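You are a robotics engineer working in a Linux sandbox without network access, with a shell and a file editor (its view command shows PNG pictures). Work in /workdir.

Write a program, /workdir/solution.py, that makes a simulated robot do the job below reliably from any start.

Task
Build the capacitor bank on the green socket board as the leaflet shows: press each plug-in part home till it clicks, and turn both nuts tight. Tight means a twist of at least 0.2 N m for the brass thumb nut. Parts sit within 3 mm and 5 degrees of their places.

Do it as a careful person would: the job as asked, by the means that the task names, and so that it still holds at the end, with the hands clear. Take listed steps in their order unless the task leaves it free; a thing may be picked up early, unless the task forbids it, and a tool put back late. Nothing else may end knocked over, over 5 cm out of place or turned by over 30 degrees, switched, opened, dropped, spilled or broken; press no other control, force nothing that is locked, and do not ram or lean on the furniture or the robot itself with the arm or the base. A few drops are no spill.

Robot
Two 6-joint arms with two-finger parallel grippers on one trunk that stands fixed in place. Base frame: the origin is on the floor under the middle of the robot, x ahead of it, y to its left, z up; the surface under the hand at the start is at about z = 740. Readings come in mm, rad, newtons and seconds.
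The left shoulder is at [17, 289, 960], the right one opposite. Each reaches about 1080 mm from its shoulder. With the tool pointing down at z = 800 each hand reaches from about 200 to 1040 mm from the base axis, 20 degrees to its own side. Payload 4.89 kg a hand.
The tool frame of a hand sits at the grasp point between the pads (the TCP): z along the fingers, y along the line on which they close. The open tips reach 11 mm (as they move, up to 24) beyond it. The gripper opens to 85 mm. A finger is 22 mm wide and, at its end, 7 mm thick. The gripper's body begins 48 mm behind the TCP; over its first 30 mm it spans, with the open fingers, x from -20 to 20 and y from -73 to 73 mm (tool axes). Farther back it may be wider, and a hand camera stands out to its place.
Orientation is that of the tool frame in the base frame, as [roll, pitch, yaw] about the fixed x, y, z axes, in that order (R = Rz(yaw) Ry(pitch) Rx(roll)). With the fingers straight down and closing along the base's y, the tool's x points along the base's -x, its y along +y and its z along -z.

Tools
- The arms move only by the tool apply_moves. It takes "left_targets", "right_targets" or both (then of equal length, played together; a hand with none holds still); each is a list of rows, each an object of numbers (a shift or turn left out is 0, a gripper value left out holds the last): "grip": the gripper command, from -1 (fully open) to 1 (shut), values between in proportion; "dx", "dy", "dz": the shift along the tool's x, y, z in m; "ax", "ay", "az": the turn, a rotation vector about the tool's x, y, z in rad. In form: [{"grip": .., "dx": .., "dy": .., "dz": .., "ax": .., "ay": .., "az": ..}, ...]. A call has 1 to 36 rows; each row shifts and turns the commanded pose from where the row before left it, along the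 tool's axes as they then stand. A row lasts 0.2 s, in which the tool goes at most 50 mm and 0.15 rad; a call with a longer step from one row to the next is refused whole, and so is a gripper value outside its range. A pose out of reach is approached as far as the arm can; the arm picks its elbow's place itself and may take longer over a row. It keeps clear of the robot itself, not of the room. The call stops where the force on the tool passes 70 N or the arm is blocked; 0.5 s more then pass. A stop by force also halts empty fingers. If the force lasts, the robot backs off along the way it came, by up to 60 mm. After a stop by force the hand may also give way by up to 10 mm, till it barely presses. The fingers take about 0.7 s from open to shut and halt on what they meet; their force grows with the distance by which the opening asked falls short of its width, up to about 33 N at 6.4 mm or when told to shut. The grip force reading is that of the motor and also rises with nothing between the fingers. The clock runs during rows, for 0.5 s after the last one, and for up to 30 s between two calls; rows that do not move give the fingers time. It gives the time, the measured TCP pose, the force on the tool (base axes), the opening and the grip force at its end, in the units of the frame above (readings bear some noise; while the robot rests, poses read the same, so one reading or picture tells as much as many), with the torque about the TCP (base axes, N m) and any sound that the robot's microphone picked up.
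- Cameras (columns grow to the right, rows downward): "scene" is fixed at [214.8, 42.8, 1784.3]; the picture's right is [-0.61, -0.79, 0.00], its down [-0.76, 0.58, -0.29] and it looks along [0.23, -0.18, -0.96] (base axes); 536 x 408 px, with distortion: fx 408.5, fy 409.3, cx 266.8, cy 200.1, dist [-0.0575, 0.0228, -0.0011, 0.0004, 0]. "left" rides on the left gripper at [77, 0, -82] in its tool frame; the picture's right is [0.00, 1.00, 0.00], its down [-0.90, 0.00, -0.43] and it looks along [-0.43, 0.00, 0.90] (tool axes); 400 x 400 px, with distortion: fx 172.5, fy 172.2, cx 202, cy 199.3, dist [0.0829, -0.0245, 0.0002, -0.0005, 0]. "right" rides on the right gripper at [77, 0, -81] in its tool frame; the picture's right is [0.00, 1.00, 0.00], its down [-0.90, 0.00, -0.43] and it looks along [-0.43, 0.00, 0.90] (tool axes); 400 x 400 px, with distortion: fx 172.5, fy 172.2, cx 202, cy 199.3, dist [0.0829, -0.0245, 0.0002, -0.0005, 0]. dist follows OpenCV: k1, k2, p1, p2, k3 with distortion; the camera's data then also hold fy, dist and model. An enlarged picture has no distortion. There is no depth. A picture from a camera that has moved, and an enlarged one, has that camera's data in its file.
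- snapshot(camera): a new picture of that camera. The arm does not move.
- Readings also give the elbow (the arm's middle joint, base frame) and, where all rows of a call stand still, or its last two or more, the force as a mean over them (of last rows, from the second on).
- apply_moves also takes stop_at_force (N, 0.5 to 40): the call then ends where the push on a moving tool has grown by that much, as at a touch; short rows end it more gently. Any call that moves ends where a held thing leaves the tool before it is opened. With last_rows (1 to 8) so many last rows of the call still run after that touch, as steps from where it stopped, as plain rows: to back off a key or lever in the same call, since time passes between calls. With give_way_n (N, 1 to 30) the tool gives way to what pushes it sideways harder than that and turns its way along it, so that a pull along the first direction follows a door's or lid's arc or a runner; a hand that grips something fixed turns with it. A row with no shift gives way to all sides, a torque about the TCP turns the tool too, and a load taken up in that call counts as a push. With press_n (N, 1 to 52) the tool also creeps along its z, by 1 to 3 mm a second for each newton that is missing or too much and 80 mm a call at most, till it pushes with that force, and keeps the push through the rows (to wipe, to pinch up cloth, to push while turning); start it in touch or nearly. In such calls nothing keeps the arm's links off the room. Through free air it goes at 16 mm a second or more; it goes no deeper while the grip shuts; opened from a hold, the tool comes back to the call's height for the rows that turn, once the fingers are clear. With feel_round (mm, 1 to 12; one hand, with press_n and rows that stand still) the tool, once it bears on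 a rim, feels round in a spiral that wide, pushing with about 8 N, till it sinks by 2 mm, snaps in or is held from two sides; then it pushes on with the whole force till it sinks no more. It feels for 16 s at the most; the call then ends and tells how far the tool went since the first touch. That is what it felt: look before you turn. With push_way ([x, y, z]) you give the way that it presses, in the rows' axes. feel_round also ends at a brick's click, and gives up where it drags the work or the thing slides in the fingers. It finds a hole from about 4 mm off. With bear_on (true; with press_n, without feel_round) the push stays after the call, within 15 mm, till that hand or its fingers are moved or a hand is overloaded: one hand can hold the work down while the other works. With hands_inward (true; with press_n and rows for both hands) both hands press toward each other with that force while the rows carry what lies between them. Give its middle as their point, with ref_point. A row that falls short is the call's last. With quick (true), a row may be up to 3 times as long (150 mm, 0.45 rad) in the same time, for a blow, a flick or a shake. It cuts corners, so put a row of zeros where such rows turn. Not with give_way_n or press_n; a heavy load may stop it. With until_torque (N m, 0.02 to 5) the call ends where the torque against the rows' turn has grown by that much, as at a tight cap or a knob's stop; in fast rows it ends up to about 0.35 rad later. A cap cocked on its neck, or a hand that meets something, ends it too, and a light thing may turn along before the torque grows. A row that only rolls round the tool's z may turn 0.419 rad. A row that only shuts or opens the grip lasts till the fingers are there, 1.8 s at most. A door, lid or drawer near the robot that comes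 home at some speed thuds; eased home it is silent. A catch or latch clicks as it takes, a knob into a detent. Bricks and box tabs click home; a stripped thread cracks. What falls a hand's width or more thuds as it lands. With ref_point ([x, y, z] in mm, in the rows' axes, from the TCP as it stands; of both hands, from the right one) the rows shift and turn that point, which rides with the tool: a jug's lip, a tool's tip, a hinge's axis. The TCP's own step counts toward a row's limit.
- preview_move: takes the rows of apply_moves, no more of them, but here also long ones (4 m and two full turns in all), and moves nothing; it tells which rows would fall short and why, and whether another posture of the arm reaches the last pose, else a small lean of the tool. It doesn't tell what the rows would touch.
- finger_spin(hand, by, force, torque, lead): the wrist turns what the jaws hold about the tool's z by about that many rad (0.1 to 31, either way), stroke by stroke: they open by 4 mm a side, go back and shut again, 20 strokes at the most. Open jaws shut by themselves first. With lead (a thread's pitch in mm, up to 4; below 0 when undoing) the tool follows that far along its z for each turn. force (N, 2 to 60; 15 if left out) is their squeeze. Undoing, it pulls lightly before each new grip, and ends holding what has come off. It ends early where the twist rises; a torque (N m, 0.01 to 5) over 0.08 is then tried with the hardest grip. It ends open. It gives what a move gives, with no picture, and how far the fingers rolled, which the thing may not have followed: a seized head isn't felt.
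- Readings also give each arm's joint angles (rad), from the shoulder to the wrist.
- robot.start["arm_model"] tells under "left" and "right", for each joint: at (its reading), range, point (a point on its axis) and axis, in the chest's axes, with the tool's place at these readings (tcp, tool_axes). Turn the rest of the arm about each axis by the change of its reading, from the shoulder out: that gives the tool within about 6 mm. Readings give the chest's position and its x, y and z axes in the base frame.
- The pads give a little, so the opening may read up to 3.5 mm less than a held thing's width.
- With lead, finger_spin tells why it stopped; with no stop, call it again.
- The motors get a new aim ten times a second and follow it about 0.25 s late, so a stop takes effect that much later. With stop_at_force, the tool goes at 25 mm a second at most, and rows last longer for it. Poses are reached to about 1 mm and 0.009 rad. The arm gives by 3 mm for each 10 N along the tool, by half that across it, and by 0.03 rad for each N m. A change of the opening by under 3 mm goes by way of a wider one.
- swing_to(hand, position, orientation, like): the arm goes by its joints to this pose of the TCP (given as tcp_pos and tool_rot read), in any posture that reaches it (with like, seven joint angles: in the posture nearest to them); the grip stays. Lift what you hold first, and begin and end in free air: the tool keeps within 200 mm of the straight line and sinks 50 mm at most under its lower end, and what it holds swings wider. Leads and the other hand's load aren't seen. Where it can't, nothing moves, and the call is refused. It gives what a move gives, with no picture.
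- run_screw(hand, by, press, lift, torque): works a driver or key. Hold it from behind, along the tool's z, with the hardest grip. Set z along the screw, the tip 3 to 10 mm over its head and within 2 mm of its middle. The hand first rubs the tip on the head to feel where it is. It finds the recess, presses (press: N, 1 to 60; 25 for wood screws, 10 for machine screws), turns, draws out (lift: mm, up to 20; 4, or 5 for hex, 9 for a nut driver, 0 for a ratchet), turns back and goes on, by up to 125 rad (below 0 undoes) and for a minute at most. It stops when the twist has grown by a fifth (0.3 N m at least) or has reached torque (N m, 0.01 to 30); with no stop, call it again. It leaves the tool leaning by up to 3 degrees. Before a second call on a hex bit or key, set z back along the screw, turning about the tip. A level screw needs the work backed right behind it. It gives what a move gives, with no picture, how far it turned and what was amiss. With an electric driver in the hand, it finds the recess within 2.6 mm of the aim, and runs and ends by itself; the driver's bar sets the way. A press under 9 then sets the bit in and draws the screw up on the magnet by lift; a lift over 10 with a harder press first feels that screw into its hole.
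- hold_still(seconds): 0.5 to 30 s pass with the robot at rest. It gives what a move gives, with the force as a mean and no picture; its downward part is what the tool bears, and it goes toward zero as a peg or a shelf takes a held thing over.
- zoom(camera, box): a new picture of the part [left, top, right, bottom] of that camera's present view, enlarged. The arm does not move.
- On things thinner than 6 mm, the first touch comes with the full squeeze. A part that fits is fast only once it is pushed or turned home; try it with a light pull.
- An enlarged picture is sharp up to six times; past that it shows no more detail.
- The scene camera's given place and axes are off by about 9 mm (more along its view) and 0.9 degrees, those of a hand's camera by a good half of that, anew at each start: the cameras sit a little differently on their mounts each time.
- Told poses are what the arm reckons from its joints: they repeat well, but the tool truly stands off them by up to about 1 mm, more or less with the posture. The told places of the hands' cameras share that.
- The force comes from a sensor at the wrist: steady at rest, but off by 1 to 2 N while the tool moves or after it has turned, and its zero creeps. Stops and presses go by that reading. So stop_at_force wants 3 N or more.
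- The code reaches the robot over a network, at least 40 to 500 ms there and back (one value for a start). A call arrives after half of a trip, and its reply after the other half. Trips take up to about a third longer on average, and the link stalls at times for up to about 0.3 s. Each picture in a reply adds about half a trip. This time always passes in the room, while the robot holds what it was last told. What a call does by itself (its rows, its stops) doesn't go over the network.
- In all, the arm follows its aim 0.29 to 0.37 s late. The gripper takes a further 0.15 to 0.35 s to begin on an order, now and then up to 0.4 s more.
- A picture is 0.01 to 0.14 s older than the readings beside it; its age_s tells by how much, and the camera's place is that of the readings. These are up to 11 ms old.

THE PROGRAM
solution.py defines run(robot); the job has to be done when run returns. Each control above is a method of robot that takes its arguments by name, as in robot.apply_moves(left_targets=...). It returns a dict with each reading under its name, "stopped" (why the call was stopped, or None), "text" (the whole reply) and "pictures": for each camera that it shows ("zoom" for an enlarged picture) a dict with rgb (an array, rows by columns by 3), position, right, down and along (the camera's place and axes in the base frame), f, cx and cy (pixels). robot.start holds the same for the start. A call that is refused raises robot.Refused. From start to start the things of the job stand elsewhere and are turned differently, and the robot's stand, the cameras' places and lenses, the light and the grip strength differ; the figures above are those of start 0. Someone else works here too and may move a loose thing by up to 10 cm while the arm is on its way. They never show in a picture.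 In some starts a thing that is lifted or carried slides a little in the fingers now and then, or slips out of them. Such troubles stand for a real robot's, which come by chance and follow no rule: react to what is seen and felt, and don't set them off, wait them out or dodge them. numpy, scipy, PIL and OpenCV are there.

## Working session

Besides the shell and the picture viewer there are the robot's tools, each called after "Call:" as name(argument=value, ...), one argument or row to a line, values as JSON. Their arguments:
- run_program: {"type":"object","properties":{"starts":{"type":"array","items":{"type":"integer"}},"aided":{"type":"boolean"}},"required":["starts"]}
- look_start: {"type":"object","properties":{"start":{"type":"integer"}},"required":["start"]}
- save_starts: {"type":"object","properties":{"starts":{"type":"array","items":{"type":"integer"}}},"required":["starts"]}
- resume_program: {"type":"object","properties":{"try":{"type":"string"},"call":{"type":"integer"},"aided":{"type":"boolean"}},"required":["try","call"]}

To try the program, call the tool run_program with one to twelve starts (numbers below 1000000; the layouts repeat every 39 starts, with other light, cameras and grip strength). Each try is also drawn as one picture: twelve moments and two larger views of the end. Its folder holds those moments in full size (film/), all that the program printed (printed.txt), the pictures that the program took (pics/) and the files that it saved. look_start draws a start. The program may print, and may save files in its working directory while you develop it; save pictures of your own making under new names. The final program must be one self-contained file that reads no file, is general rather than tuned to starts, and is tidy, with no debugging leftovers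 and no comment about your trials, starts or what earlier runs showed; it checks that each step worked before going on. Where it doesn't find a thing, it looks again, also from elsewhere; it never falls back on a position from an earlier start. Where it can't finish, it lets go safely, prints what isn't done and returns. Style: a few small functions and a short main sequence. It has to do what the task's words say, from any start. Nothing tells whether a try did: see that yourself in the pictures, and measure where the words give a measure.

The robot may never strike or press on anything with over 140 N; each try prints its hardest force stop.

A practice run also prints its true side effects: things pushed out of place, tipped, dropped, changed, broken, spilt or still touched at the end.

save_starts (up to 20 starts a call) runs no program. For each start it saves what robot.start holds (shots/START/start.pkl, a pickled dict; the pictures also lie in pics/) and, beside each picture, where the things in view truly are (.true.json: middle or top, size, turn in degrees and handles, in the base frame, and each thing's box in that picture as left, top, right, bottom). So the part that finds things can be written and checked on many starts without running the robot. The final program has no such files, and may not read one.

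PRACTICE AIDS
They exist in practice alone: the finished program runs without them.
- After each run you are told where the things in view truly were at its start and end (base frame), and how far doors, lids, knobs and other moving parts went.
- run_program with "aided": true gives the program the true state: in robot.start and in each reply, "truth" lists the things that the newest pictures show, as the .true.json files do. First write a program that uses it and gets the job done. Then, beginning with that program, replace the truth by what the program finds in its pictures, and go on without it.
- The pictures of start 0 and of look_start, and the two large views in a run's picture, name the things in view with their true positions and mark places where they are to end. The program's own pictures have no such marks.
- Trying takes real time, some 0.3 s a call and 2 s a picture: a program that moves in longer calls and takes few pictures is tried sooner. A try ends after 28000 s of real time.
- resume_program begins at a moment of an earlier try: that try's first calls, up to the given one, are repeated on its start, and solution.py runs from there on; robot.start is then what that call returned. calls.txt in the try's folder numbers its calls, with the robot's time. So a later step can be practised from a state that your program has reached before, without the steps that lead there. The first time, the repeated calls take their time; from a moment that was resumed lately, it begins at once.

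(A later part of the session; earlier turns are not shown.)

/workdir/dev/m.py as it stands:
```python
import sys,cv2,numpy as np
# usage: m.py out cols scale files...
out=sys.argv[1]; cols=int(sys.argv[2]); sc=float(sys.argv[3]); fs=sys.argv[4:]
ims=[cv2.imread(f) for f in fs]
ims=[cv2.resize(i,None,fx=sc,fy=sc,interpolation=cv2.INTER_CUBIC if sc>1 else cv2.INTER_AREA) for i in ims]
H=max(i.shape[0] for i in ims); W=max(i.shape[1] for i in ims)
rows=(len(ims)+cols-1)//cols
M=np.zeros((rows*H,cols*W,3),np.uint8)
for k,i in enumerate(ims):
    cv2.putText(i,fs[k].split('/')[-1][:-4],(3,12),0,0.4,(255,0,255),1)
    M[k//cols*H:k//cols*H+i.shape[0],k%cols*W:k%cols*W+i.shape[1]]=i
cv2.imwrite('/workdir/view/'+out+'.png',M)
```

Call:
run_program(
  starts=[39,44,52,63],
  aided=true,
)

```text
start 39: the program ran to its end; ended at 974 s after 597 calls; force stops 0; side effects: none; picture: runs/019_start39/film.png
truly, at the start (base frame, mm): red clamp bar middle [540.0, -152.0, 755.0], turned -91.0 degrees; yellow tank capacitor middle [657.0, 75.0, 755.0], turned 179.0 degrees; yellow tank capacitor middle [435.0, -42.0, 750.0], turned 115.0 degrees; yellow tank capacitor middle [412.0, 13.0, 750.0], turned 52.0 degrees; yellow tank capacitor middle [487.0, 130.0, 750.0], turned -15.0 degrees; yellow tank capacitor middle [758.0, 137.0, 750.0], turned 178.0 degrees; yellow tank capacitor middle [438.0, 60.0, 750.0], turned 144.0 degrees; blue current sensor middle [784.0, -473.0, 748.0], turned 18.0 degrees; white bleeder resistor middle [512.0, -413.0, 753.0], turned 88.0 degrees; brass thumb nut middle [569.0, -385.0, 749.0], turned -6.0 degrees; brass thumb nut middle [459.0, -152.0, 749.0], turned -72.0 degrees; antistatic pad middle [595.0,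 108.0, 747.0], turned -90.0 degrees; antistatic pad middle [702.0, -346.0, 747.0], turned -90.0 degrees; antistatic pad middle [702.0, 108.0, 747.0], turned -86.0 degrees; yellow patch lead middle [576.0, -564.0, 743.0]; yellow patch plug middle [690.0, -531.0, 747.0], turned -90.0 degrees
truly, at the end (base frame, mm): red clamp bar middle [540.0, -152.0, 755.0], turned -91.0 degrees; yellow tank capacitor middle [670.0, -50.0, 774.0], turned 90.0 degrees; yellow tank capacitor middle [670.0, -134.0, 774.0], turned -90.0 degrees; yellow tank capacitor middle [670.0, -162.0, 774.0], turned 90.0 degrees; yellow tank capacitor middle [670.0, -78.0, 774.0], turned 90.0 degrees; yellow tank capacitor middle [670.0, -106.0, 774.0], turned -90.0 degrees; yellow tank capacitor middle [670.0, -190.0, 774.0], turned -90.0 degrees; blue current sensor middle [612.0, -68.0, 776.0], turned 90.0 degrees; white bleeder resistor middle [512.0, -413.0, 753.0], turned 88.0 degrees; brass thumb nut middle [569.0, -385.0, 749.0], turned -6.0 degrees; brass thumb nut middle [459.0, -152.0, 749.0], turned -72.0 degrees; yellow patch lead middle [576.0, -564.0, 743.0]; antistatic pad middle [702.0, -346.0, 747.0], turned -90.0 degrees; bar rest middle [540.0, -152.0, 745.0], turned -91.0 degrees; yellow patch plug middle [690.0, -531.0, 747.0], turned -90.0 degrees; yellow patch plug middle [690.0, -597.0, 747.0], turned -90.0 degrees
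Trouble: a sensor was hemmed in and had to be drawn clear.
Trouble: the sensor needs a better grip.
Trouble: the sensor is no longer where it was.
Trouble: no sensor could be lifted.
Trouble: the resistor is no longer where it was.
Trouble: the resistor is no longer where it was.
Trouble: the resistor is no longer where it was.
Trouble: the resistor is no longer where it was.
Trouble: the resistor is no longer where it was.
Trouble: the resistor is no longer where it was.
Trouble: the resistor is no longer where it was.
Trouble: the resistor is no longer where it was.
Trouble: the fingers did not close properly on the resistor.
Trouble: the resistor is no longer where it was.
Stopped: a step has failed too often.
Not fitted: resistor, clamp bar, thumb nut, thumb nut

start 44: the program ran to its end; ended at 1653 s after 584 calls; force stops 0; side effects: none; picture: runs/019_start44/film.png
truly, at the start (base frame, mm): red clamp bar middle [538.0, 3.0, 755.0], turned -85.0 degrees; yellow tank capacitor middle [422.0, 2.0, 750.0], turned 88.0 degrees; yellow tank capacitor middle [618.0, 276.0, 767.0], turned -80.0 degrees; yellow tank capacitor middle [490.0, 218.0, 750.0], turned -86.0 degrees; yellow tank capacitor middle [779.0, 255.0, 750.0], turned -125.0 degrees; yellow tank capacitor middle [549.0, 306.0, 750.0], turned -52.0 degrees; yellow tank capacitor middle [729.0, 138.0, 754.0], turned 1.0 degrees; blue current sensor middle [743.0, 40.0, 748.0], turned 158.0 degrees; white bleeder resistor middle [576.0, -298.0, 753.0], turned -19.0 degrees; brass thumb nut middle [398.0, -115.0, 749.0], turned 16.0 degrees; brass thumb nut middle [637.0, -169.0, 749.0], turned 153.0 degrees; antistatic pad middle [618.0, 276.0, 747.0], turned -80.0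 degrees; antistatic pad middle [702.0, -196.0, 747.0], turned -90.0 degrees; antistatic pad middle [702.0, 258.0, 747.0], turned -90.0 degrees; yellow patch plug middle [690.0, -381.0, 747.0], turned -90.0 degrees; small parts carton middle [875.0, -258.0, 785.0], turned -90.0 degrees
truly, at the end (base frame, mm): red clamp bar middle [668.0, 30.0, 800.0], turned -90.0 degrees; yellow tank capacitor middle [669.0, 44.0, 774.0], turned -90.0 degrees; yellow tank capacitor middle [669.0, -12.0, 774.0], turned -90.0 degrees; yellow tank capacitor middle [669.0, 72.0, 774.0], turned 90.0 degrees; yellow tank capacitor middle [670.0, 100.0, 775.0], turned 90.0 degrees; yellow tank capacitor middle [669.0, -40.0, 774.0], turned -90.0 degrees; yellow tank capacitor middle [669.0, 16.0, 774.0], turned 90.0 degrees; blue current sensor middle [612.0, 82.0, 776.0], turned 89.0 degrees; white bleeder resistor middle [611.0, -22.0, 767.0], turned -90.0 degrees; brass thumb nut middle [669.0, -72.0, 814.0], turned -11.0 degrees; brass thumb nut middle [670.0, 132.0, 814.0], turned 161.0 degrees; yellow patch lead middle [576.0, -414.0, 743.0]; orange patch lead middle [576.0, -532.0, 743.0]; antistatic pad middle [618.0, 276.0, 747.0], turned -80.0 degrees; yellow patch plug middle [690.0, -381.0, 747.0], turned -90.0 degrees; yellow patch plug middle [690.0, -447.0, 747.0], turned -90.0 degrees
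Trouble: the capacitor has slipped.
Trouble: the capacitor needs a better grip.
Trouble: the board does not show clearly.
Trouble: the board does not show clearly.
Trouble: the board does not show clearly.
Trouble: the board does not show clearly.
Trouble: the thumb nut does not get tight.
The capacitor bank is built.

start 52: the program ran to its end; ended at 1226 s after 497 calls; force stops 0; side effects: none; picture: runs/019_start52/film.png
truly, at the start (base frame, mm): red clamp bar middle [431.0, 53.0, 755.0], turned -69.0 degrees; yellow tank capacitor middle [444.0, 246.0, 750.0], turned 33.0 degrees; yellow tank capacitor middle [545.0, 258.0, 767.0], turned -90.0 degrees; yellow tank capacitor middle [601.0, 346.0, 750.0], turned 165.0 degrees; yellow tank capacitor middle [716.0, 267.0, 750.0], turned 162.0 degrees; yellow tank capacitor middle [445.0, 300.0, 750.0], turned -81.0 degrees; yellow tank capacitor middle [731.0, 353.0, 750.0], turned -146.0 degrees; blue current sensor middle [573.0, -283.0, 748.0], turned 142.0 degrees; white bleeder resistor middle [808.0, -189.0, 753.0], turned -180.0 degrees; brass thumb nut middle [498.0, -142.0, 749.0], turned 52.0 degrees; brass thumb nut middle [419.0, -202.0, 749.0], turned 51.0 degrees; antistatic pad middle [545.0, 258.0, 747.0], turned -90.0 degrees; antistatic pad middle [651.0, 258.0, 747.0], turned -91.0 degrees; antistatic pad middle [652.0, -196.0, 747.0], turned -90.0 degrees; socket board middle [600.0, 30.0, 778.0], turned -90.0 degrees; bar rest middle [431.0, 53.0, 745.0], turned -69.0 degrees
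truly, at the end (base frame, mm): red clamp bar middle [620.0, 29.0, 800.0], turned -90.0 degrees; yellow tank capacitor middle [619.0, -12.0, 774.0], turned 90.0 degrees; yellow tank capacitor middle [620.0, 100.0, 774.0], turned -90.0 degrees; yellow tank capacitor middle [620.0, 72.0, 774.0], turned -90.0 degrees; yellow tank capacitor middle [620.0, 44.0, 774.0], turned 90.0 degrees; yellow tank capacitor middle [620.0, -40.0, 774.0], turned 90.0 degrees; yellow tank capacitor middle [619.0, 16.0, 774.0], turned -90.0 degrees; blue current sensor middle [562.0, 82.0, 776.0], turned -90.0 degrees; white bleeder resistor middle [562.0, -22.0, 768.0], turned 90.0 degrees; brass thumb nut middle [620.0, -72.0, 814.0], turned -7.0 degrees; brass thumb nut middle [620.0, 132.0, 814.0], turned 35.0 degrees; yellow patch lead middle [526.0, -414.0, 743.0]; orange patch lead middle [526.0, -532.0, 743.0]; antistatic pad middle [545.0, 258.0, 747.0], turned -90.0 degrees; yellow patch plug middle [640.0, -381.0, 747.0], turned -90.0 degrees; yellow patch plug middle [640.0, -447.0, 747.0], turned -90.0 degrees
Trouble: the capacitor is no longer where it was.
Trouble: the clamp bar needs a better grip.
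The capacitor bank is built.

start 63: the program did not end by itself; ended at 734 s after 446 calls; force stops 0; side effects: none; picture: runs/019_start63/film.png
truly, at the start (base frame, mm): red clamp bar middle [593.0, 5.0, 755.0], turned -87.0 degrees; yellow tank capacitor middle [679.0, 256.0, 763.0], turned 95.0 degrees; yellow tank capacitor middle [686.0, 183.0, 755.0], turned -48.0 degrees; yellow tank capacitor middle [883.0, 303.0, 750.0], turned -47.0 degrees; yellow tank capacitor middle [497.0, 224.0, 750.0], turned -76.0 degrees; yellow tank capacitor middle [787.0, 237.0, 755.0], turned 178.0 degrees; yellow tank capacitor middle [445.0, 312.0, 750.0], turned -5.0 degrees; blue current sensor middle [546.0, -176.0, 748.0], turned 23.0 degrees; white bleeder resistor middle [518.0, -19.0, 753.0], turned -65.0 degrees; brass thumb nut middle [798.0, 151.0, 749.0], turned 78.0 degrees; brass thumb nut middle [639.0, -156.0, 749.0], turned -164.0 degrees; antistatic pad middle [752.0, -196.0, 747.0], turned -90.0 degrees; bar rest middle [593.0, 5.0, 745.0], turned -87.0 degrees; socket board middle [700.0, 30.0, 778.0], turned -90.0 degrees; antistatic pad middle [630.0, 258.0, 747.0], turned -80.0 degrees; antistatic pad middle [739.0, 261.0, 747.0], turned -93.0 degrees
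truly, at the end (base frame, mm): red clamp bar middle [593.0, 5.0, 755.0], turned -87.0 degrees; yellow tank capacitor middle [720.0, -12.0, 774.0], turned 90.0 degrees; yellow tank capacitor middle [720.0, 16.0, 775.0], turned 90.0 degrees; yellow tank capacitor middle [977.0, 304.0, 750.0], turned 29.0 degrees; yellow tank capacitor middle [720.0, 44.0, 774.0], turned -90.0 degrees; yellow tank capacitor middle [720.0, 72.0, 774.0], turned -90.0 degrees; yellow tank capacitor middle [720.0, 100.0, 774.0], turned 90.0 degrees; blue current sensor middle [546.0, -176.0, 748.0], turned 23.0 degrees; white bleeder resistor middle [518.0, -19.0, 753.0], turned -65.0 degrees; brass thumb nut middle [798.0, 151.0, 749.0], turned 78.0 degrees; brass thumb nut middle [639.0, -156.0, 749.0], turned -164.0 degrees; antistatic pad middle [629.0, 257.0, 747.0], turned -80.0 degrees; yellow patch lead middle [626.0, -414.0, 743.0]; antistatic pad middle [738.0, 260.0, 747.0], turned -93.0 degrees; antistatic pad middle [752.0, -196.0, 747.0], turned -90.0 degrees; yellow patch plug middle [740.0, -381.0, 747.0], turned -90.0 degrees
Trouble: the capacitor needs a better grip.
Trouble: the capacitor is no longer where it was.
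Trouble: the capacitor needs a better grip.
Trouble: no capacitor could be lifted.
Trouble: no capacitor could be lifted.
Trouble: no capacitor could be lifted.
Trouble: no capacitor could be lifted.
Trouble: no capacitor could be lifted.
```

```bash
cd /workdir; tail -n 2 runs/019_*/log.txt | cut -c1-200; echo; grep -v "STOCK" runs/019_start63/log.txt | cut -c1-210 | tail -42; tail -3 runs/019_start63/calls.txt; tail -5 runs/019_start63/printed.txt; ls runs/019_start63
```

```text
==> runs/019_start39/log.txt <==
  970 #595 TROUBLE in pick_up the resistor is no longer where it was gaps [25, 62]
  973 #597 END real 970

==> runs/019_start44/log.txt <==
 1648 #582  done make_fast
 1653 #584 END real 1847

==> runs/019_start52/log.txt <==
 1223 #496   let_go ag 0.94 moved [-0.1 -0.2  0. ] 0.1 err [-0.5 -0.3  0.2] tilt 0.1/0
 1226 #497 END real 1395

==> runs/019_start63/log.txt <==
  711 #427  plate [700.2  29.5] 0.77 yaw 0.15 [([700.0, 30.0], -90.0)]
  720 #432  occupant None

  389 #234 TROUBLE in attempt the capacitor needs a better grip gaps [42, 51]
  399 #238   CALL apply_moves l {'stop_at_force': 4} stop: the force on the tool changed by as much as was asked; the c heard: None tcp [494.3, 128.7, 770.5] F [-0.6, -0.5, 0.1] gap 42.0 []
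  402 #240  done lay_aside
  406 #243  plate [699.9  29.7] 0.84 yaw 0.01 [([700.0, 30.0], -90.0)]
  409 #247  occupant None
  413 #251  inspect capacitor [503.8 129.8 750. ] 1.00 [([505.0, 129.0, 750.0], 0.99, 'err [-0.9 -0.5  0.2] tilt 90.0/90')]
  413 #251 PICK capacitor [505.1 128.5 750.2] sc 0.99 l w32 lean90.0 u0.0 d-3.0 a88 tilt 0 play 7 c5.9 -> w42 lean0.0 u0.0 d-3.0 a180
  422 #255   pick_up ag 1.00 moved [0. 0. 0.] 0.1 err [-0.9 -0.4  0.2] tilt 90.1/90
  430 #260  measure l 1 w32 lean90.0 u-0.0 d-3.0 a132 moved [-0.  -0.1 -0. ] 0.0 ag 0.96 gap 32.0 err [-0.6 -0.6  0.7] tilt 90.0/90
  441 #266  measure l 2 w32 lean90.0 u0.0 d-3.0 a132 moved [ 0.1 -0.  -0. ] 0.0 ag 0.96 gap 32.0 err [-0.  -0.4  0.4] tilt 44.8/45
  451 #273  measure r 2 w42 lean0.0 u0.1 d-2.9 a240 moved [ 0.1  0.1 -0.1] 0.0 ag 0.97 gap 42.0 err [ 0.3 -0.   1.7] tilt 44.6/45
  456 #275  done hand_over
  459 #278  measure r 1 w42 lean0.0 u0.2 d-2.9 a240 moved [0. 0. 0.] 0.0 ag 0.93 gap 42.0 err [-0.5  0.5  1.3] tilt 0.3/1
  468 #281   CALL apply_moves r {'press_n': 16, 'feel_round': 4} stop: it sank and bears again, or is held from two sides; the comm heard: snap tcp [719.7, 16.4, 804.8] F [1.0, 0.4, 1.2] gap 42.0 ['the right to
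  468 #281  set_in True at [ 0.2 -0.   1. ]
  471 #284   let_go ag 1.00 moved [0.  0.  0.8] 0.6 err [-0.2 -0.1  0.5] tilt 0.6/1
  477 #288  plate [700.3  29.9] 0.80 yaw 0.04 [([700.0, 30.0], -90.0)]
  484 #293  inspect capacitor [679.5 256.  767.4] 0.97 [([680.0, 256.0, 768.0], 0.98, 'err [-0.1 -0.8  1. ] tilt 13.0/14')]
  484 #293 PICK capacitor [679.7 255.6 767.9] sc 0.98 l w42 lean0.0 u0.0 d0.0 a256 tilt 13 play 7 c3.3 -> direct
  494 #298   pick_up ag 1.00 moved [ 0.  -0.  -0.3] 0.1 err [-0.1 -0.8  0.7] tilt 13.1/14
  502 #303  measure l 1 w42 lean0.0 u-0.0 d0.0 a280 moved [-0. -0. -0.] 0.0 ag 0.90 gap 42.0 err [ 0.3 -0.2  0.9] tilt 13.1/14
  507 #306  measure l 1 w42 lean0.0 u0.0 d-0.0 a280 moved [ 0. -0.  0.] 0.0 ag 1.00 gap 42.0 err [-0.6 -0.2  1.2] tilt 0.1/1
  516 #309   CALL apply_moves l {'press_n': 16, 'feel_round': 4} stop: it sank and bears again, or is held from two sides; the comm heard: snap tcp [720.3, -12.3, 804.1] F [0.1, 0.9, 0.8] gap 42.0 ['the left to
  516 #309  set_in True at [0.2 0.1 3.2]
  520 #312   let_go ag 0.74 moved [-0.   0.1  0.8] 0.1 err [-0.2 -0.1  1.4] tilt 0.1/0
  525 #316  plate [700.2  29.3] 0.77 yaw 0.18 [([700.0, 30.0], -90.0)]
  530 #321  inspect capacitor [794.2 149.7 768.3] 0.53 []
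  546 #335 TROUBLE in choose no capacitor could be lifted gaps [85, 85]
  563 #338  plate [700.1  29.5] 0.76 yaw 0.13 [([700.0, 30.0], -90.0)]
  571 #343  occupant None
  583 #357 TROUBLE in choose no capacitor could be lifted gaps [85, 85]
  598 #360  plate [700.1  29.3] 0.77 yaw 0.07 [([700.0, 30.0], -90.0)]
  606 #365  occupant None
  618 #379 TROUBLE in choose no capacitor could be lifted gaps [85, 85]
  634 #382  plate [699.9  29.2] 0.76 yaw 0.15 [([700.0, 30.0], -90.0)]
  642 #387  occupant None
  655 #401 TROUBLE in choose no capacitor could be lifted gaps [85, 85]
  670 #404  plate [700.1  29.9] 0.77 yaw 0.07 [([700.0, 30.0], -90.0)]
  679 #410  occupant None
  694 #424 TROUBLE in choose no capacitor could be lifted gaps [85, 85]
  711 #427  plate [700.2  29.5] 0.77 yaw 0.15 [([700.0, 30.0], -90.0)]
  720 #432  occupant None
444 733.5 s apply_moves
445 733.6 s zoom
446 733.8 s zoom
Trouble: no capacitor could be lifted.
Trouble: no capacitor could be lifted.
Trouble: no capacitor could be lifted.
Trouble: no capacitor could be lifted.
Trouble: no capacitor could be lifted.
calls.txt
film
film.png
log.txt
pics
printed.txt
solution.py
```

View /workdir/runs/019_start63/film.png

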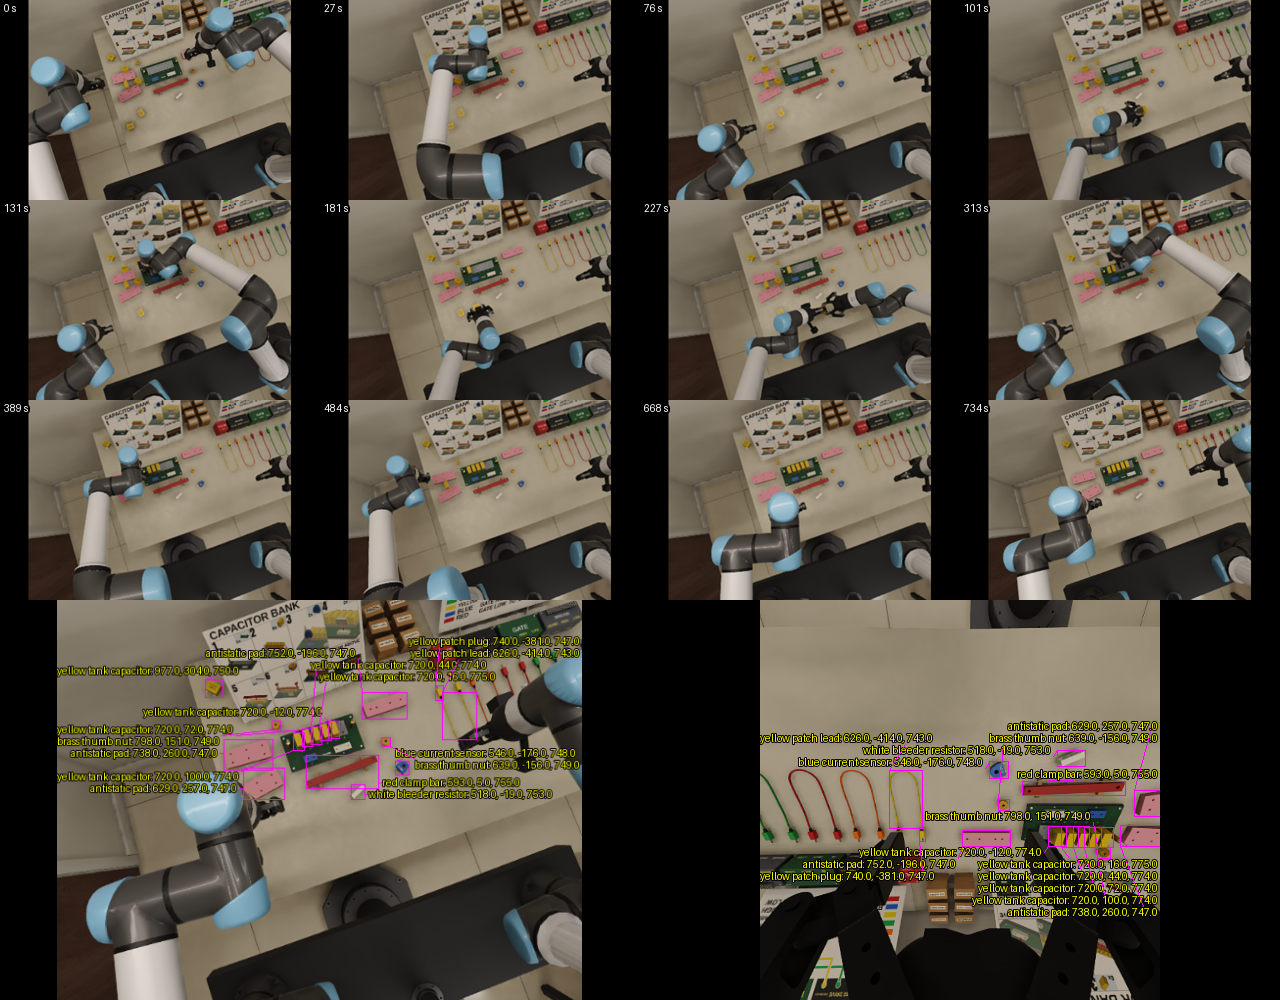

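```bash
cd /workdir; cat > dev/g.sh <<'E'
#!/bin/bash
# g.sh run t0 t1 : log lines in a time span
awk -v a=$2 -v b=$3 '$1+0>=a && $1+0<=b' /workdir/runs/$1*/log.txt | sed 's/CALL apply_moves//; s/it sank and bears again, or is held from two sides; the comm/SANK/; s/the force on the tool changed by as much as was asked; the c/TOUCH/; s/the \(left\|right\) tool went//; s/capacitor/cap/g' | cut -c1-${4:-200}
E
chmod +x dev/g.sh; grep -n "TROUBLE" runs/019_start63/log.txt | head -3 | cut -c1-120; dev/g.sh 019_start63 228 262; dev/g.sh 019_start63 340 390; echo ---- 39; dev/g.sh 019_start39 520 850 | grep -v "plate\|occupant None"
```

```text
20:  167 #96 TROUBLE in attempt the capacitor needs a better grip gaps [42, 51]
52:  348 #205 TROUBLE in pick_up the capacitor is no longer where it was gaps [56, 51]
60:  389 #234 TROUBLE in attempt the capacitor needs a better grip gaps [42, 51]
  230 #137  measure r 2 w42 lean0.0 u-0.0 d-2.8 a240 moved [-0.   0.1 -0.2] -0.0 ag 0.97 gap 42.0 err [ 0.4 -0.   0.5] tilt 45.4/45
  234 #139  done hand_over
  238 #142  measure r 1 w42 lean0.0 u-0.0 d-2.8 a240 moved [0. 0. 0.] 0.0 ag 0.91 gap 42.0 err [-0.5  0.2  1.7] tilt 0.4/1
  247 #145    r {'press_n': 16, 'feel_round': 4} stop: SANK heard: snap tcp [720.0, 72.4, 804.8] F [-0.2, 0.2, 2.0] gap 42.0 [' since the first touch: [-0.1, 0.3, -6.0]']
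  247 #145  set_in True at [0.6 0.4 1.1]
  250 #148   let_go ag 1.00 moved [0.2 0.2 1.5] 0.2 err [-0.1  0.1  2.1] tilt 0.2/0
  255 #152  plate [700.2  29.7] 0.86 yaw -0.06 [([700.0, 30.0], -90.0)]
  262 #157  inspect cap [496.4 227.5 746.4] 0.98 [([495.0, 227.0, 749.0], 1.0, 'err [-0.6 -0.5 -0.7] tilt 90.0/90')]
  262 #157 PICK cap [495.4 227.4 749.3] sc 1.00 l w42 lean90.0 u15.0 d3.0 a120 tilt 0 play 7 c5.2 -> w42 lean0.0 u0.0 d0.0 a256
  348 #205   pick_up ag 0.00 moved [ 0. -0.  0.] 0.1 
  348 #205 TROUBLE in pick_up the cap is no longer where it was gaps [56, 51]
  353 #209  plate [699.8  29.8] 0.84 yaw 0.05 [([700.0, 30.0], -90.0)]
  357 #214  occupant None
  365 #219  inspect cap [885.9 299.7 750.6] 0.99 []
  371 #224  inspect cap [683.3 185.5 756.4] 1.00 [([683.0, 186.0, 758.0], 1.0, 'err [-0.3  0.2  0.4] tilt 58.4/56')]
  371 #224 PICK cap [683.4 185.7 757.5] sc 1.00 l w42 lean60.0 u0.0 d0.0 a204 tilt 2 play 7 c7.4 -> aside
  381 #229   pick_up ag 1.00 moved [ 0.  -0.   0.2] 0.1 err [-0.3  0.2  0.6] tilt 58.4/56
  389 #234  measure l 1 w42 lean60.0 u-0.1 d0.0 a204 moved [-0.1 -0.1 -0. ] 0.0 ag 0.97 gap 42.0 err [-0.2  0.6  0.7] tilt 58.4/56
  389 #234 TROUBLE in attempt the cap needs a better grip gaps [42, 51]
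---- 39
  528 #305  inspect sensor [ 784.  -477.6  754.6] 0.93 [([784.0, -478.0, 749.0], 0.95, 'err [-0.7 -1.2  0.9] tilt 90.0/90')]
  538 #308    r {'stop_at_force': 4} stop: TOUCH heard: None tcp [779.5, -477.0, 782.6] F [0.7, 0.4, 1.1] gap 0.0 []
  548 #312  done draw_clear
  548 #312 TROUBLE in choose a sensor was hemmed in and had to be drawn clear gaps [52, 84]
  564 #326  inspect sensor [ 815.1 -452.3  748.9] 0.95 [([816.0, -453.0, 749.0], 0.95, 'err [-1.4 -0.8  1.1] tilt 90.0/90')]
  564 #326 PICK sensor [ 815.8 -452.6  749.1] sc 0.95 r w34 lean90.0 u-8.0 d-0.0 a44 tilt 30 play 7 c12.2 -> aside
  576 #330   pick_up ag 0.93 moved [ 0.1  0.1 -0.2] 0.2 err [-1.3 -0.7  0.9] tilt 90.0/90
  584 #335  measure r 1 w34 lean90.0 u-7.9 d-0.1 a44 moved [0.1 0.  0.1] -0.0 ag 0.85 gap 34.0 err [-0.3 -0.5  1.3] tilt 90.1/90
  584 #335 TROUBLE in attempt the sensor needs a better grip gaps [52, 34]
  597 #339    r {'stop_at_force': 4} stop: TOUCH heard: None tcp [488.6, -323.9, 773.1] F [0.0, 0.1, 0.8] gap 34.0 []
  601 #341  done lay_aside
  612 #352  inspect sensor [ 483.2 -324.5  748. ] 1.00 [([483.0, -324.0, 749.0], 0.91, 'err [-1.  -0.5  1.2] tilt 90.0/90')]
  612 #352 PICK sensor [ 483.  -324.5  749.2] sc 0.91 r w34 lean90.0 u8.0 d5.0 a180 tilt 0 play 7 c4.0 -> w16 lean0.0 u0.0 d13.0 a584
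  620 #356   pick_up ag 0.00 moved [-0. -0.  0.] 0.2 
  620 #356 TROUBLE in pick_up the sensor is no longer where it was gaps [52, 48]
  633 #367  inspect sensor [ 483.  -324.5  749.2] 0.91 []
  649 #381 STOCK board [ 649.2 -120.5  762.1] leaflet [ 757.2 -124.5] [('res', 855, -609, 0.88), ('bar', 540, -153, 1.0), ('sen', 436, -399, 0.94), ('nut', 458, -152, 1.0), ('nut', 569, -385, 1.0), ('
  649 #381 TROUBLE in choose no sensor could be lifted gaps [85, 85]
  671 #393  inspect sensor [ 435.6 -399.1  745.8] 0.94 [([435.0, -397.0, 748.0], 0.95, 'err [-0.6 -0.   0.3] tilt 90.0/90')]
  671 #393 PICK sensor [ 434.6 -397.2  748.3] sc 0.95 r w34 lean90.0 u-8.0 d5.0 a180 tilt 0 play 7 c3.9 -> w16 lean0.0 u0.0 d13.0 a584
  681 #398   pick_up ag 0.92 moved [ 0.   0.  -0.1] 0.1 err [-0.6 -0.   0.2] tilt 89.9/90
  688 #403  measure r 1 w34 lean90.0 u-8.0 d4.9 a180 moved [ 0.  -0.   0.1] -0.0 ag 0.93 gap 34.0 err [-1.   0.1  0.8] tilt 90.0/90
  701 #409  measure r 2 w34 lean90.0 u-7.9 d4.9 a180 moved [0.  0.  0.1] 0.0 ag 0.84 gap 34.0 err [-0.7  0.4  1. ] tilt 25.1/25
  710 #416  measure l 2 w16 lean2.4 u1.1 d12.5 a572 moved [ 1.1 -0.   0.5] -2.4 ag 0.88 gap 16.4 err [-0.3  0.4 -0.2] tilt 25.1/25
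  716 #418  done hand_over
  725 #421  measure l 1 w16 lean3.2 u-0.0 d9.6 a504 moved [-1.1  0.   2.9] -0.7 ag 0.84 gap 16.4 err [ 0.3  1.8 -2.8] tilt 0.5/3
  736 #424    l {'press_n': 16, 'feel_round': 4} stop: SANK heard: snap tcp [611.1, -66.8, 790.9] F [0.7, 0.4, 2.7] gap 16.4 [' since the first touch: [0.1, 1.7, -8.8]']
  736 #424  set_in True at [ 0.5  2.3 -2.7]
  739 #427   let_go ag 0.81 moved [ 0.2 -0.2 -1. ] 0.2 err [-0.6 -0.7 -1.9] tilt 0.2/0
  761 #440  inspect resistor [ 610.5 -172.2  766.4] 0.83 [([610.0, -174.0, 766.0], 0.94, '')]
  761 #440 PICK resistor [ 610.3 -174.1  765.5] sc 0.94 r w18 lean90.0 u-8.0 d-0.0 a68 tilt 11 play 7 c7.2 -> w48 lean0.0 u0.0 d3.0 a140
  772 #445   pick_up ag 0.56 moved [ 0.  -0.1  0.2] 0.1 
  772 #445 TROUBLE in pick_up the resistor is no longer where it was gaps [25, 32]
  787 #459  inspect resistor [ 610.3 -174.1  765.5] 0.94 [([610.0, -174.0, 765.0], 0.9, '')]
  787 #459 PICK resistor [ 610.4 -174.   765.5] sc 0.90 r w18 lean90.0 u-8.0 d-0.0 a68 tilt 12 play 7 c7.2 -> w48 lean0.0 u0.0 d3.0 a140
  796 #463   pick_up ag 0.59 moved [ 0.  -0.2  0.2] 0.1 
  796 #463 TROUBLE in pick_up the resistor is no longer where it was gaps [25, 32]
  812 #477  inspect resistor [ 610.4 -174.   765.5] 0.90 [([610.0, -174.0, 765.0], 0.89, '')]
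  812 #477 PICK resistor [ 610.3 -173.9  765. ] sc 0.89 r w18 lean90.0 u-8.0 d-0.0 a68 tilt 12 play 5 c7.7 -> w48 lean0.0 u0.0 d3.0 a140
  823 #482   pick_up ag 0.34 moved [ 0.1 -0.1  0.1] 0.1 
  823 #482 TROUBLE in pick_up the resistor is no longer where it was gaps [25, 28]
  838 #495  inspect resistor [ 610.3 -173.9  765. ] 0.89 [([610.0, -173.0, 766.0], 0.83, '')]
  838 #495 PICK resistor [ 609.9 -173.4  766. ] sc 0.83 r w48 lean90.0 u0.0 d0.0 a72 tilt 0 play 7 c5.4 -> w14 lean0.0 u0.0 d7.0 a308
  845 #499   pick_up ag 0.42 moved [-0.1  0.5 -0.2] 0.1 
  845 #499 TROUBLE in pick_up the resistor is no longer where it was gaps [25, 62]
```

```bash
cd /workdir; grep -n "TROUBLE" runs/019_start44/log.txt runs/019_start52/log.txt | cut -c1-150; grep -h " plate" runs/019_start44/log.txt | cut -c1-100
```

```text
runs/019_start44/log.txt:43:  350 #178 TROUBLE in measure the capacitor has slipped gaps [0, 52]
runs/019_start44/log.txt:52:  423 #216 TROUBLE in attempt the capacitor needs a better grip gaps [42, 85]
runs/019_start44/log.txt:94:  671 #346 TROUBLE in attempt the board does not show clearly gaps [42, 51]
runs/019_start44/log.txt:121:  829 #431 TROUBLE in attempt the board does not show clearly gaps [44, 23]
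runs/019_start44/log.txt:125:  838 #438 TROUBLE in attempt the board does not show clearly gaps [44, 23]
runs/019_start44/log.txt:129:  845 #444 TROUBLE in attempt the board does not show clearly gaps [44, 23]
runs/019_start44/log.txt:170: 1463 #550 TROUBLE in tighten the thumb nut does not get tight gaps [31, 35]
runs/019_start52/log.txt:7:  101 #49 TROUBLE in pick_up the capacitor is no longer where it was gaps [56, 85]
runs/019_start52/log.txt:108:  727 #396 TROUBLE in attempt the clamp bar needs a better grip gaps [22, 57]
   15 #14  plate [653.4  29. ] 0.50 yaw -0.21 []
   82 #39  plate [649.6  30.2] 0.75 yaw -0.14 [([650.0, 30.0], -90.0)]
  165 #82  plate [649.9  31. ] 0.79 yaw -0.25 [([650.0, 30.0], -90.0)]
  247 #124  plate [649.9  30.8] 0.79 yaw -0.22 [([650.0, 30.0], -90.0)]
  324 #164  plate [650.5  30.1] 0.78 yaw -0.12 [([650.0, 30.0], -90.0)]
  389 #196  plate [649.8  30.9] 0.72 yaw -0.14 [([650.0, 30.0], -90.0)]
  440 #224  plate [649.9  29.5] 0.80 yaw -0.20 [([650.0, 30.0], -90.0)]
  523 #269  plate [650.1  28.7] 0.48 yaw -0.12 [([650.0, 30.0], -90.0)]
  526 #271  plate [650.1  29.4] 0.68 yaw -0.45 [([650.0, 30.0], -90.0)]
  529 #273  plate [649.9  29.8] 0.74 yaw -0.24 [([650.0, 30.0], -90.0)]
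  582 #301  plate [650.2  29.4] 0.73 yaw -0.15 [([650.0, 30.0], -90.0)]
  666 #342  plate [650.1  31.6] 0.51 yaw -0.08 [([650.0, 30.0], -90.0)]
  668 #344  plate [650.2  29.7] 0.65 yaw -0.31 [([650.0, 30.0], -90.0)]
  671 #346  plate [649.9  29.4] 0.53 yaw -0.13 [([650.0, 30.0], -90.0)]
  673 #348  plate [650.   30.4] 0.67 yaw -0.15 [([650.0, 30.0], -90.0)]
  765 #396  plate [649.9  30.3] 0.67 yaw -0.13 [([650.0, 30.0], -90.0)]
  823 #427  plate [650.3  31.1] 0.49 yaw -0.09 [([650.0, 30.0], -90.0)]
  826 #429  plate [649.9  28.8] 0.63 yaw -0.31 [([650.0, 30.0], -90.0)]
  829 #431  plate [650.2  29.3] 0.49 yaw -0.18 [([650.0, 30.0], -90.0)]
  832 #434  plate [649.9  29.1] 0.48 yaw -0.15 [([650.0, 30.0], -90.0)]
  835 #436  plate [650.   28.3] 0.65 yaw -0.26 [([650.0, 30.0], -90.0)]
  838 #438  plate [649.9  28.8] 0.48 yaw -0.21 [([650.0, 30.0], -90.0)]
  840 #440  plate [650.1  31.2] 0.48 yaw -0.01 [([650.0, 30.0], -90.0)]
  842 #442  plate [649.9  29.7] 0.66 yaw -0.19 [([650.0, 30.0], -90.0)]
  845 #444  plate [650.2  28.8] 0.49 yaw -0.19 [([650.0, 30.0], -90.0)]
  847 #446  plate [649.9  30. ] 0.65 yaw -0.09 [([650.0, 30.0], -90.0)]
  913 #478  plate [650.   30.3] 0.59 yaw -0.04 [([650.0, 30.0], -90.0)]
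 1165 #512  plate [650.4  30.4] 0.61 yaw -0.07 [([650.0, 30.0], -90.0)]
 1467 #554  plate [649.3  31.2] 0.45 yaw -0.37 [([649.0, 30.0], -90.0)]
 1470 #556  plate [649.9  30.5] 0.61 yaw -0.57 [([649.0, 30.0], -90.0)]
 1473 #558  plate [649.5  30.6] 0.59 yaw -0.42 [([649.0, 30.0], -90.0)]
```

```bash
cd /workdir; dev/g.sh 019_start44 330 424 230 | grep -v "plate\|occupant None"; dev/g.sh 019_start44 905 1660 230| grep -v "plate\|occupant None"; echo ---52; dev/g.sh 019_start52 680 800 230| grep -v "plate\|occupant None"; dev/g.sh 019_start52 800 1300 230 | grep "spin\|until\|set_in"
```

```text
  331 #169  inspect cap [550.8 302.4 753.8] 0.97 [([551.0, 303.0, 750.0], 0.99, 'err [ 0.1  0.1 -0. ] tilt 90.0/90')]
  331 #169 PICK cap [551.5 302.9 750. ] sc 0.99 l w32 lean90.0 u0.0 d-3.0 a88 tilt 0 play 7 c5.8 -> w42 lean0.0 u0.0 d-3.0 a180
  341 #174   pick_up ag 1.00 moved [-0.  0. -0.] 0.2 err [ 0.1  0.1 -0. ] tilt 89.9/90
  350 #178 TROUBLE in measure the cap has slipped gaps [0, 52]
  351 #179    l {} stop: the held thing left the tool; the commanded pose is now the  heard: None tcp [551.0, 302.3, 870.3] F [0.4, 0.2, -0.1] gap 0.0 []
  369 #193 STOCK board [649.6  30.  761.8] leaflet [794.6  30. ] [('bar', 539, 4, 0.95), ('cap', 725, 138, 1.0), ('cap', 560, 257, 0.99), ('cap', 619, 275, 0.97), ('sen', 744, 44, 0.91), ('sen', 616, 80, 0.7), ('nut', 636, -168, 1
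  401 #206  inspect cap [725.2 138.3 757.8] 1.00 [([725.0, 138.0, 756.0], 1.0, 'err [-1.4  0.2  0.7] tilt 65.5/64')]
  401 #206 PICK cap [724.9 138.2 756.4] sc 1.00 l w42 lean60.0 u0.0 d0.0 a204 tilt 5 play 7 c7.5 -> aside
  413 #211   pick_up ag 1.00 moved [ 0.  -0.1 -0.3] 0.1 err [-1.4  0.1  0.4] tilt 65.4/64
  423 #216  measure l 1 w42 lean60.0 u-0.1 d0.0 a204 moved [-0.1  0.  -0. ] 0.0 ag 0.98 gap 42.0 err [-1.2  0.1  0.3] tilt 65.8/64
  423 #216 TROUBLE in attempt the cap needs a better grip gaps [42, 85]
  906 #475   let_go ag 0.80 moved [-0.7  0.4  0.9] 0.6 err [0.2 0.3 0.7] tilt 0.6/0
  923 #483  inspect thumb nut [ 636.2 -168.3  748.9] 1.00 [([637.0, -169.0, 750.0], 1.0, 'err [-0.4 -0.2  0.7] tilt 0.0/0')]
  923 #483 PICK thumb nut [ 636.6 -169.2  749.7] sc 1.00 r w26 lean0.0 u0.0 d5.0 a72 tilt 0 play 7 c6.1 -> direct
  932 #488   pick_up ag 0.99 moved [-0.1  0.2 -0.5] 0.0 err [-0.5  0.   0.2] tilt 0.0/0
  941 #493  measure r 1 w26 lean0.0 u0.0 d5.0 a72 moved [ 0. -0.  0.] 0.0 ag 1.00 gap 25.9 err [-1.3  0.1  0.5] tilt 0.4/0
  946 #496  measure r 1 w26 lean0.0 u0.0 d5.0 a72 moved [ 0. -0.  0.] 0.0 ag 1.00 gap 25.9 err [-1.3  0.6  0.3] tilt 0.4/0
  953 #499    r {'press_n': 9, 'feel_round': 3} stop: SANK heard: None tcp [669.3, 132.1, 838.3] F [-0.2, 0.9, 2.2] gap 25.9 [' since the first touch: [-0.3, -0.3, -5.4]']
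  953 #499  set_in True at [-0.7 -0.1  5.5]
 1020 #500   CALL finger_spin r {'by': 31, 'lead': 1, 'torque': 0.3} stop: None heard: None tcp [669.9, 131.9, 835.9] F [2.6, 5.3, 0.9] gap 38.8 ['fingers rolled: 17.802']
 1084 #501   CALL finger_spin r {'by': 31, 'lead': 1, 'torque': 0.3} stop: None heard: None tcp [669.9, 132.1, 832.8] F [2.8, 6.1, 0.8] gap 39.5 ['fingers rolled: 15.708']
 1146 #502   CALL finger_spin r {'by': 31, 'lead': 1, 'torque': 0.3} stop: the twist at the wrist rose to the torque asked for heard: None tcp [669.9, 132.0, 831.2] F [-3.2, -4.9, -0.8] gap 38.5 ['fingers rolled: 7.749']
 1157 #505    r {'until_torque': 0.25} stop: the torque grew by the amount asked; the commanded pose is n heard: None tcp [669.5, 132.2, 831.2] F [0.9, 1.3, 0.5] gap 25.2 []
 1158 #506  done tighten
 1162 #509   let_go ag 0.95 moved [-0.2  0.1 -0.9] 0.2 err [-0.1  0.  -1. ] tilt 0.2/0
 1172 #517  inspect thumb nut [ 398.9 -113.6  749. ] 1.00 [([398.0, -114.0, 749.0], 1.0, 'err [-0.1  0.6 -0. ] tilt 0.0/0')]
 1172 #517 PICK thumb nut [ 397.9 -114.4  749. ] sc 1.00 r w26 lean0.0 u0.0 d5.0 a72 tilt 0 play 7 c6.1 -> direct
 1181 #522   pick_up ag 0.97 moved [-0.3 -0.2 -0.3] 0.0 err [-0.4  0.4 -0.3] tilt 0.0/0
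 1190 #527  measure r 1 w26 lean0.0 u-0.1 d5.0 a72 moved [-0.1  0.  -0. ] -0.0 ag 1.00 gap 25.2 err [-0.5  0.4 -0.7] tilt 0.1/0
 1195 #530  measure r 1 w26 lean0.0 u-0.1 d5.0 a72 moved [-0. -0. -0.] -0.0 ag 0.99 gap 25.2 err [ 0.3  0.2 -0.8] tilt 0.2/0
 1205 #533    r {'press_n': 9, 'feel_round': 3} stop: SANK heard: None tcp [668.8, -72.1, 837.7] F [0.7, 1.2, 0.1] gap 25.2 [' since the first touch: [-0.3, -0.2, -0.3]']
 1205 #533  set_in True at [-0.4 -0.   5. ]
 1273 #534   CALL finger_spin r {'by': 31, 'lead': 1, 'torque': 0.3} stop: None heard: None tcp [668.5, -72.2, 835.3] F [3.7, 5.3, 0.6] gap 38.5 ['fingers rolled: 17.977']
 1337 #535   CALL finger_spin r {'by': 31, 'lead': 1, 'torque': 0.3} stop: None heard: None tcp [668.6, -71.9, 832.8] F [3.8, 5.4, 1.6] gap 38.5 ['fingers rolled: 15.708']
 1399 #536   CALL finger_spin r {'by': 31, 'lead': 1, 'torque': 0.3} stop: the twist at the wrist rose to the torque asked for heard: None tcp [668.2, -72.1, 830.9] F [-2.6, -5.7, -0.5] gap 38.5 ['fingers rolled: 7.994']
 1412 #539    r {'until_torque': 0.25} stop: None heard: None tcp [668.3, -72.3, 830.9] F [0.7, 0.7, 0.6] gap 25.5 []
 1427 #541   CALL finger_spin r {'by': 31, 'lead': 1, 'torque': 0.3} stop: the twist at the wrist rose to the torque asked for heard: None tcp [668.1, -72.3, 830.8] F [1.1, 0.7, 0.2] gap 39.2 ['fingers rolled: 0.14']
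 1436 #544    r {'until_torque': 0.25} stop: None heard: None tcp [668.3, -72.4, 830.8] F [1.0, 1.4, 0.7] gap 25.5 []
 1451 #546   CALL finger_spin r {'by': 31, 'lead': 1, 'torque': 0.3} stop: the twist at the wrist rose to the torque asked for heard: None tcp [668.1, -72.3, 830.7] F [1.2, 1.9, 0.2] gap 38.5 ['fingers rolled: 0.122']
 1461 #549    r {'until_torque': 0.25} stop: None heard: None tcp [668.2, -72.4, 830.6] F [-0.2, 0.4, 0.2] gap 25.5 []
 1463 #550 TROUBLE in tighten the thumb nut does not get tight gaps [31, 35]
 1479 #563  occupant [-0.8 -0.5  1.7]
 1543 #568   CALL finger_spin r {'by': 31, 'lead': 1, 'torque': 0.3} stop: the twist at the wrist rose to the torque asked for heard: None tcp [668.4, -72.2, 833.9] F [-3.0, -5.1, -1.8] gap 39.5 ['fingers rolled: 7.138']
 1555 #571    r {'until_torque': 0.25} stop: None heard: None tcp [668.2, -72.3, 833.7] F [0.7, 0.3, 0.6] gap 25.9 []
 1621 #573   CALL finger_spin r {'by': 31, 'lead': 1, 'torque': 0.3} stop: None heard: None tcp [668.3, -72.2, 830.6] F [2.1, 4.4, 0.5] gap 39.2 ['fingers rolled: 7.47']
 1634 #574   CALL finger_spin r {'by': 31, 'lead': 1, 'torque': 0.3} stop: the twist at the wrist rose to the torque asked for heard: None tcp [668.3, -72.0, 830.6] F [2.8, 5.0, 0.9] gap 38.5 ['fingers rolled: 0.0']
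 1641 #577    r {'until_torque': 0.25} stop: the torque grew by the amount asked; the commanded pose is n heard: None tcp [668.3, -72.3, 830.9] F [1.2, -0.1, 0.5] gap 25.2 []
 1643 #578  done tighten
 1648 #582   let_go ag 0.94 moved [-0.4 -0.3 -1.6] 0.1 err [ 0.4 -0.4 -1.8] tilt 0.1/0
 1648 #582  done make_fast
 1653 #584 END real 1847
---52
  684 #372  measure r 1 w48 lean11.5 u1.1 d-3.0 a56 moved [ 0. -0.  0.] 0.0 ag 0.96 gap 48.0 err [-0.  -0.   0.4] tilt 0.1/4
  694 #375    r {'press_n': 16, 'feel_round': 4} stop: SANK heard: snap tcp [557.7, -21.9, 796.3] F [-0.1, 0.6, 1.9] gap 48.0 [' since the first touch: [-0.7, -0.2, -4.9]']
  694 #375  set_in True at [0.4 0.2 0.7]
  697 #378   let_go ag 0.98 moved [ 0.  -0.2  1. ] 0.1 err [-0.4 -0.3  0.2] tilt 0.1/2
  709 #386  inspect clamp bar [431.7  52.8 755.9] 0.96 [([431.0, 53.0, 756.0], 0.99, 'err [-0.1 -0.   0.5] tilt 0.0/0')]
  709 #386 PICK clamp bar [430.9  53.  755.5] sc 0.99 l w22 lean0.0 u-0.0 d3.0 a132 tilt 0 play 7 c3.5 -> direct
  718 #391   pick_up ag 1.00 moved [ 0. -0. -0.] 0.2 err [-0.1 -0.1  0.5] tilt 0.2/0
  727 #396  measure l 1 w22 lean2.0 u-0.3 d-2.1 a20 moved [-0.3  0.   5.1] 2.0 ag 0.84 gap 22.0 err [ 0.3  0.5 -4.2] tilt 2.5/0
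  727 #396 TROUBLE in attempt the clamp bar needs a better grip gaps [22, 57]
  736 #400    l {'stop_at_force': 4} stop: TOUCH heard: None tcp [430.3, 54.8, 779.6] F [0.3, 0.6, -2.2] gap 22.0 []
  739 #402  done lay_aside
  751 #412  inspect clamp bar [430.9  53.  755. ] 1.00 [([431.0, 53.0, 756.0], 0.99, 'err [ 0.1 -0.7  0.6] tilt 0.0/0')]
  751 #412 PICK clamp bar [431.1  53.3 755.6] sc 0.99 l w22 lean0.0 u-0.0 d3.0 a132 tilt 0 play 7 c3.5 -> direct
  758 #416   pick_up ag 1.00 moved [-0.1  0.1 -0.1] 0.2 err [-0.1 -0.6  0.5] tilt 0.1/0
  767 #421  measure l 1 w22 lean1.7 u-0.3 d0.5 a88 moved [-0.3 -0.   2.5] 1.7 ag 0.84 gap 22.0 err [-0.4 -0.2 -1.8] tilt 2.2/0
  770 #424  measure l 1 w22 lean1.7 u-0.2 d0.6 a88 moved [ 0.1 -0.  -0. ] 0.0 ag 0.69 gap 22.0 err [-0.1  0.2 -1.7] tilt 0.2/2
  788 #427    l {'press_n': 9, 'feel_round': 3} stop: SANK heard: None tcp [619.8, 28.9, 821.1] F [-1.2, 1.5, 0.2] gap 22.0 [' since the first touch: [0.1, -1.6, -1.6]']
  788 #427  set_in True at [ 0.4 -1.3 -1.9]
  791 #430   let_go ag 0.82 moved [ 0.2 -0.   0.1] 0.3 err [-0.3  0.9  0.3] tilt 0.1/0
  836 #454  set_in True at [-0.4  0.3  6.3]
  901 #455   CALL finger_spin r {'by': 31, 'lead': 1, 'torque': 0.3} stop: None heard: None tcp [619.3, 131.8, 837.3] F [-3.5, 0.8, -2.3] gap 38.8 ['fingers rolled: 17.802']
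  964 #456   CALL finger_spin r {'by': 31, 'lead': 1, 'torque': 0.3} stop: None heard: None tcp [620.0, 132.2, 835.4] F [-2.5, 0.8, -2.4] gap 38.8 ['fingers rolled: 15.708']
 1000 #457   CALL finger_spin r {'by': 31, 'lead': 1, 'torque': 0.3} stop: the twist at the wrist rose to the torque asked for heard: None tcp [620.3, 132.3, 835.2] F [0.5, -0.8, 0.8] gap 39.7 ['fingers rolled: 4.451']
 1010 #460    r {'until_torque': 0.25} stop: the torque grew by the amount asked; the commanded pose is n heard: None tcp [620.3, 131.9, 835.2] F [-1.2, -1.1, 1.4] gap 25.1 []
 1050 #486  set_in True at [0.2 0.1 5.3]
 1115 #487   CALL finger_spin r {'by': 31, 'lead': 1, 'torque': 0.3} stop: None heard: None tcp [620.4, -71.9, 835.9] F [-2.4, 1.1, -2.1] gap 38.1 ['fingers rolled: 17.977']
 1178 #488   CALL finger_spin r {'by': 31, 'lead': 1, 'torque': 0.3} stop: None heard: None tcp [619.9, -71.8, 833.3] F [-2.3, 1.2, -3.1] gap 38.1 ['fingers rolled: 15.708']
 1214 #489   CALL finger_spin r {'by': 31, 'lead': 1, 'torque': 0.3} stop: the twist at the wrist rose to the torque asked for heard: None tcp [619.7, -72.1, 832.6] F [1.7, -0.1, 0.6] gap 38.1 ['fingers rolled: 3.997']
 1218 #492    r {'until_torque': 0.25} stop: the torque grew by the amount asked; the commanded pose is n heard: None tcp [619.6, -72.1, 832.9] F [-0.2, -0.1, 0.2] gap 25.7 []
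```

```bash
cd /workdir; grep " plate" runs/019_start44/log.txt | sed -n '8p;19p' | cut -c1-30; ls runs/019_start44/pics | grep -E "^(269|427|039|554)_"; python dev/m.py view/a.png 4 1 runs/019_start44/pics/{039,269,427,554}_zoom.png
```

```text
  523 #269  plate [650.1  28.7
  829 #431  plate [650.2  29.3
039_zoom.json
039_zoom.png
427_zoom.json
427_zoom.png[ WARN:0@0.023] global loadsave.cpp:275 findDecoder imread_('runs/019_start44/pics/269_zoom.png'): can't open/read file: check file path/integrity
[ WARN:0@0.031] global loadsave.cpp:275 findDecoder imread_('runs/019_start44/pics/554_zoom.png'): can't open/read file: check file path/integrity
Traceback (most recent call last):
  File "/workdir/dev/m.py", line 5, in <module>
    ims=[cv2.resize(i,None,fx=sc,fy=sc,interpolation=cv2.INTER_CUBIC if sc>1 else cv2.INTER_AREA) for i in ims]
         ~~~~~~~~~~^^^^^^^^^^^^^^^^^^^^^^^^^^^^^^^^^^^^^^^^^^^^^^^^^^^^^^^^^^^^^^^^^^^^^^^^^^^^^^
cv2.error: OpenCV(4.12.0) /io/opencv/modules/imgproc/src/resize.cpp:4208: error: (-215:Assertion failed) !ssize.empty() in function 'resize'
```

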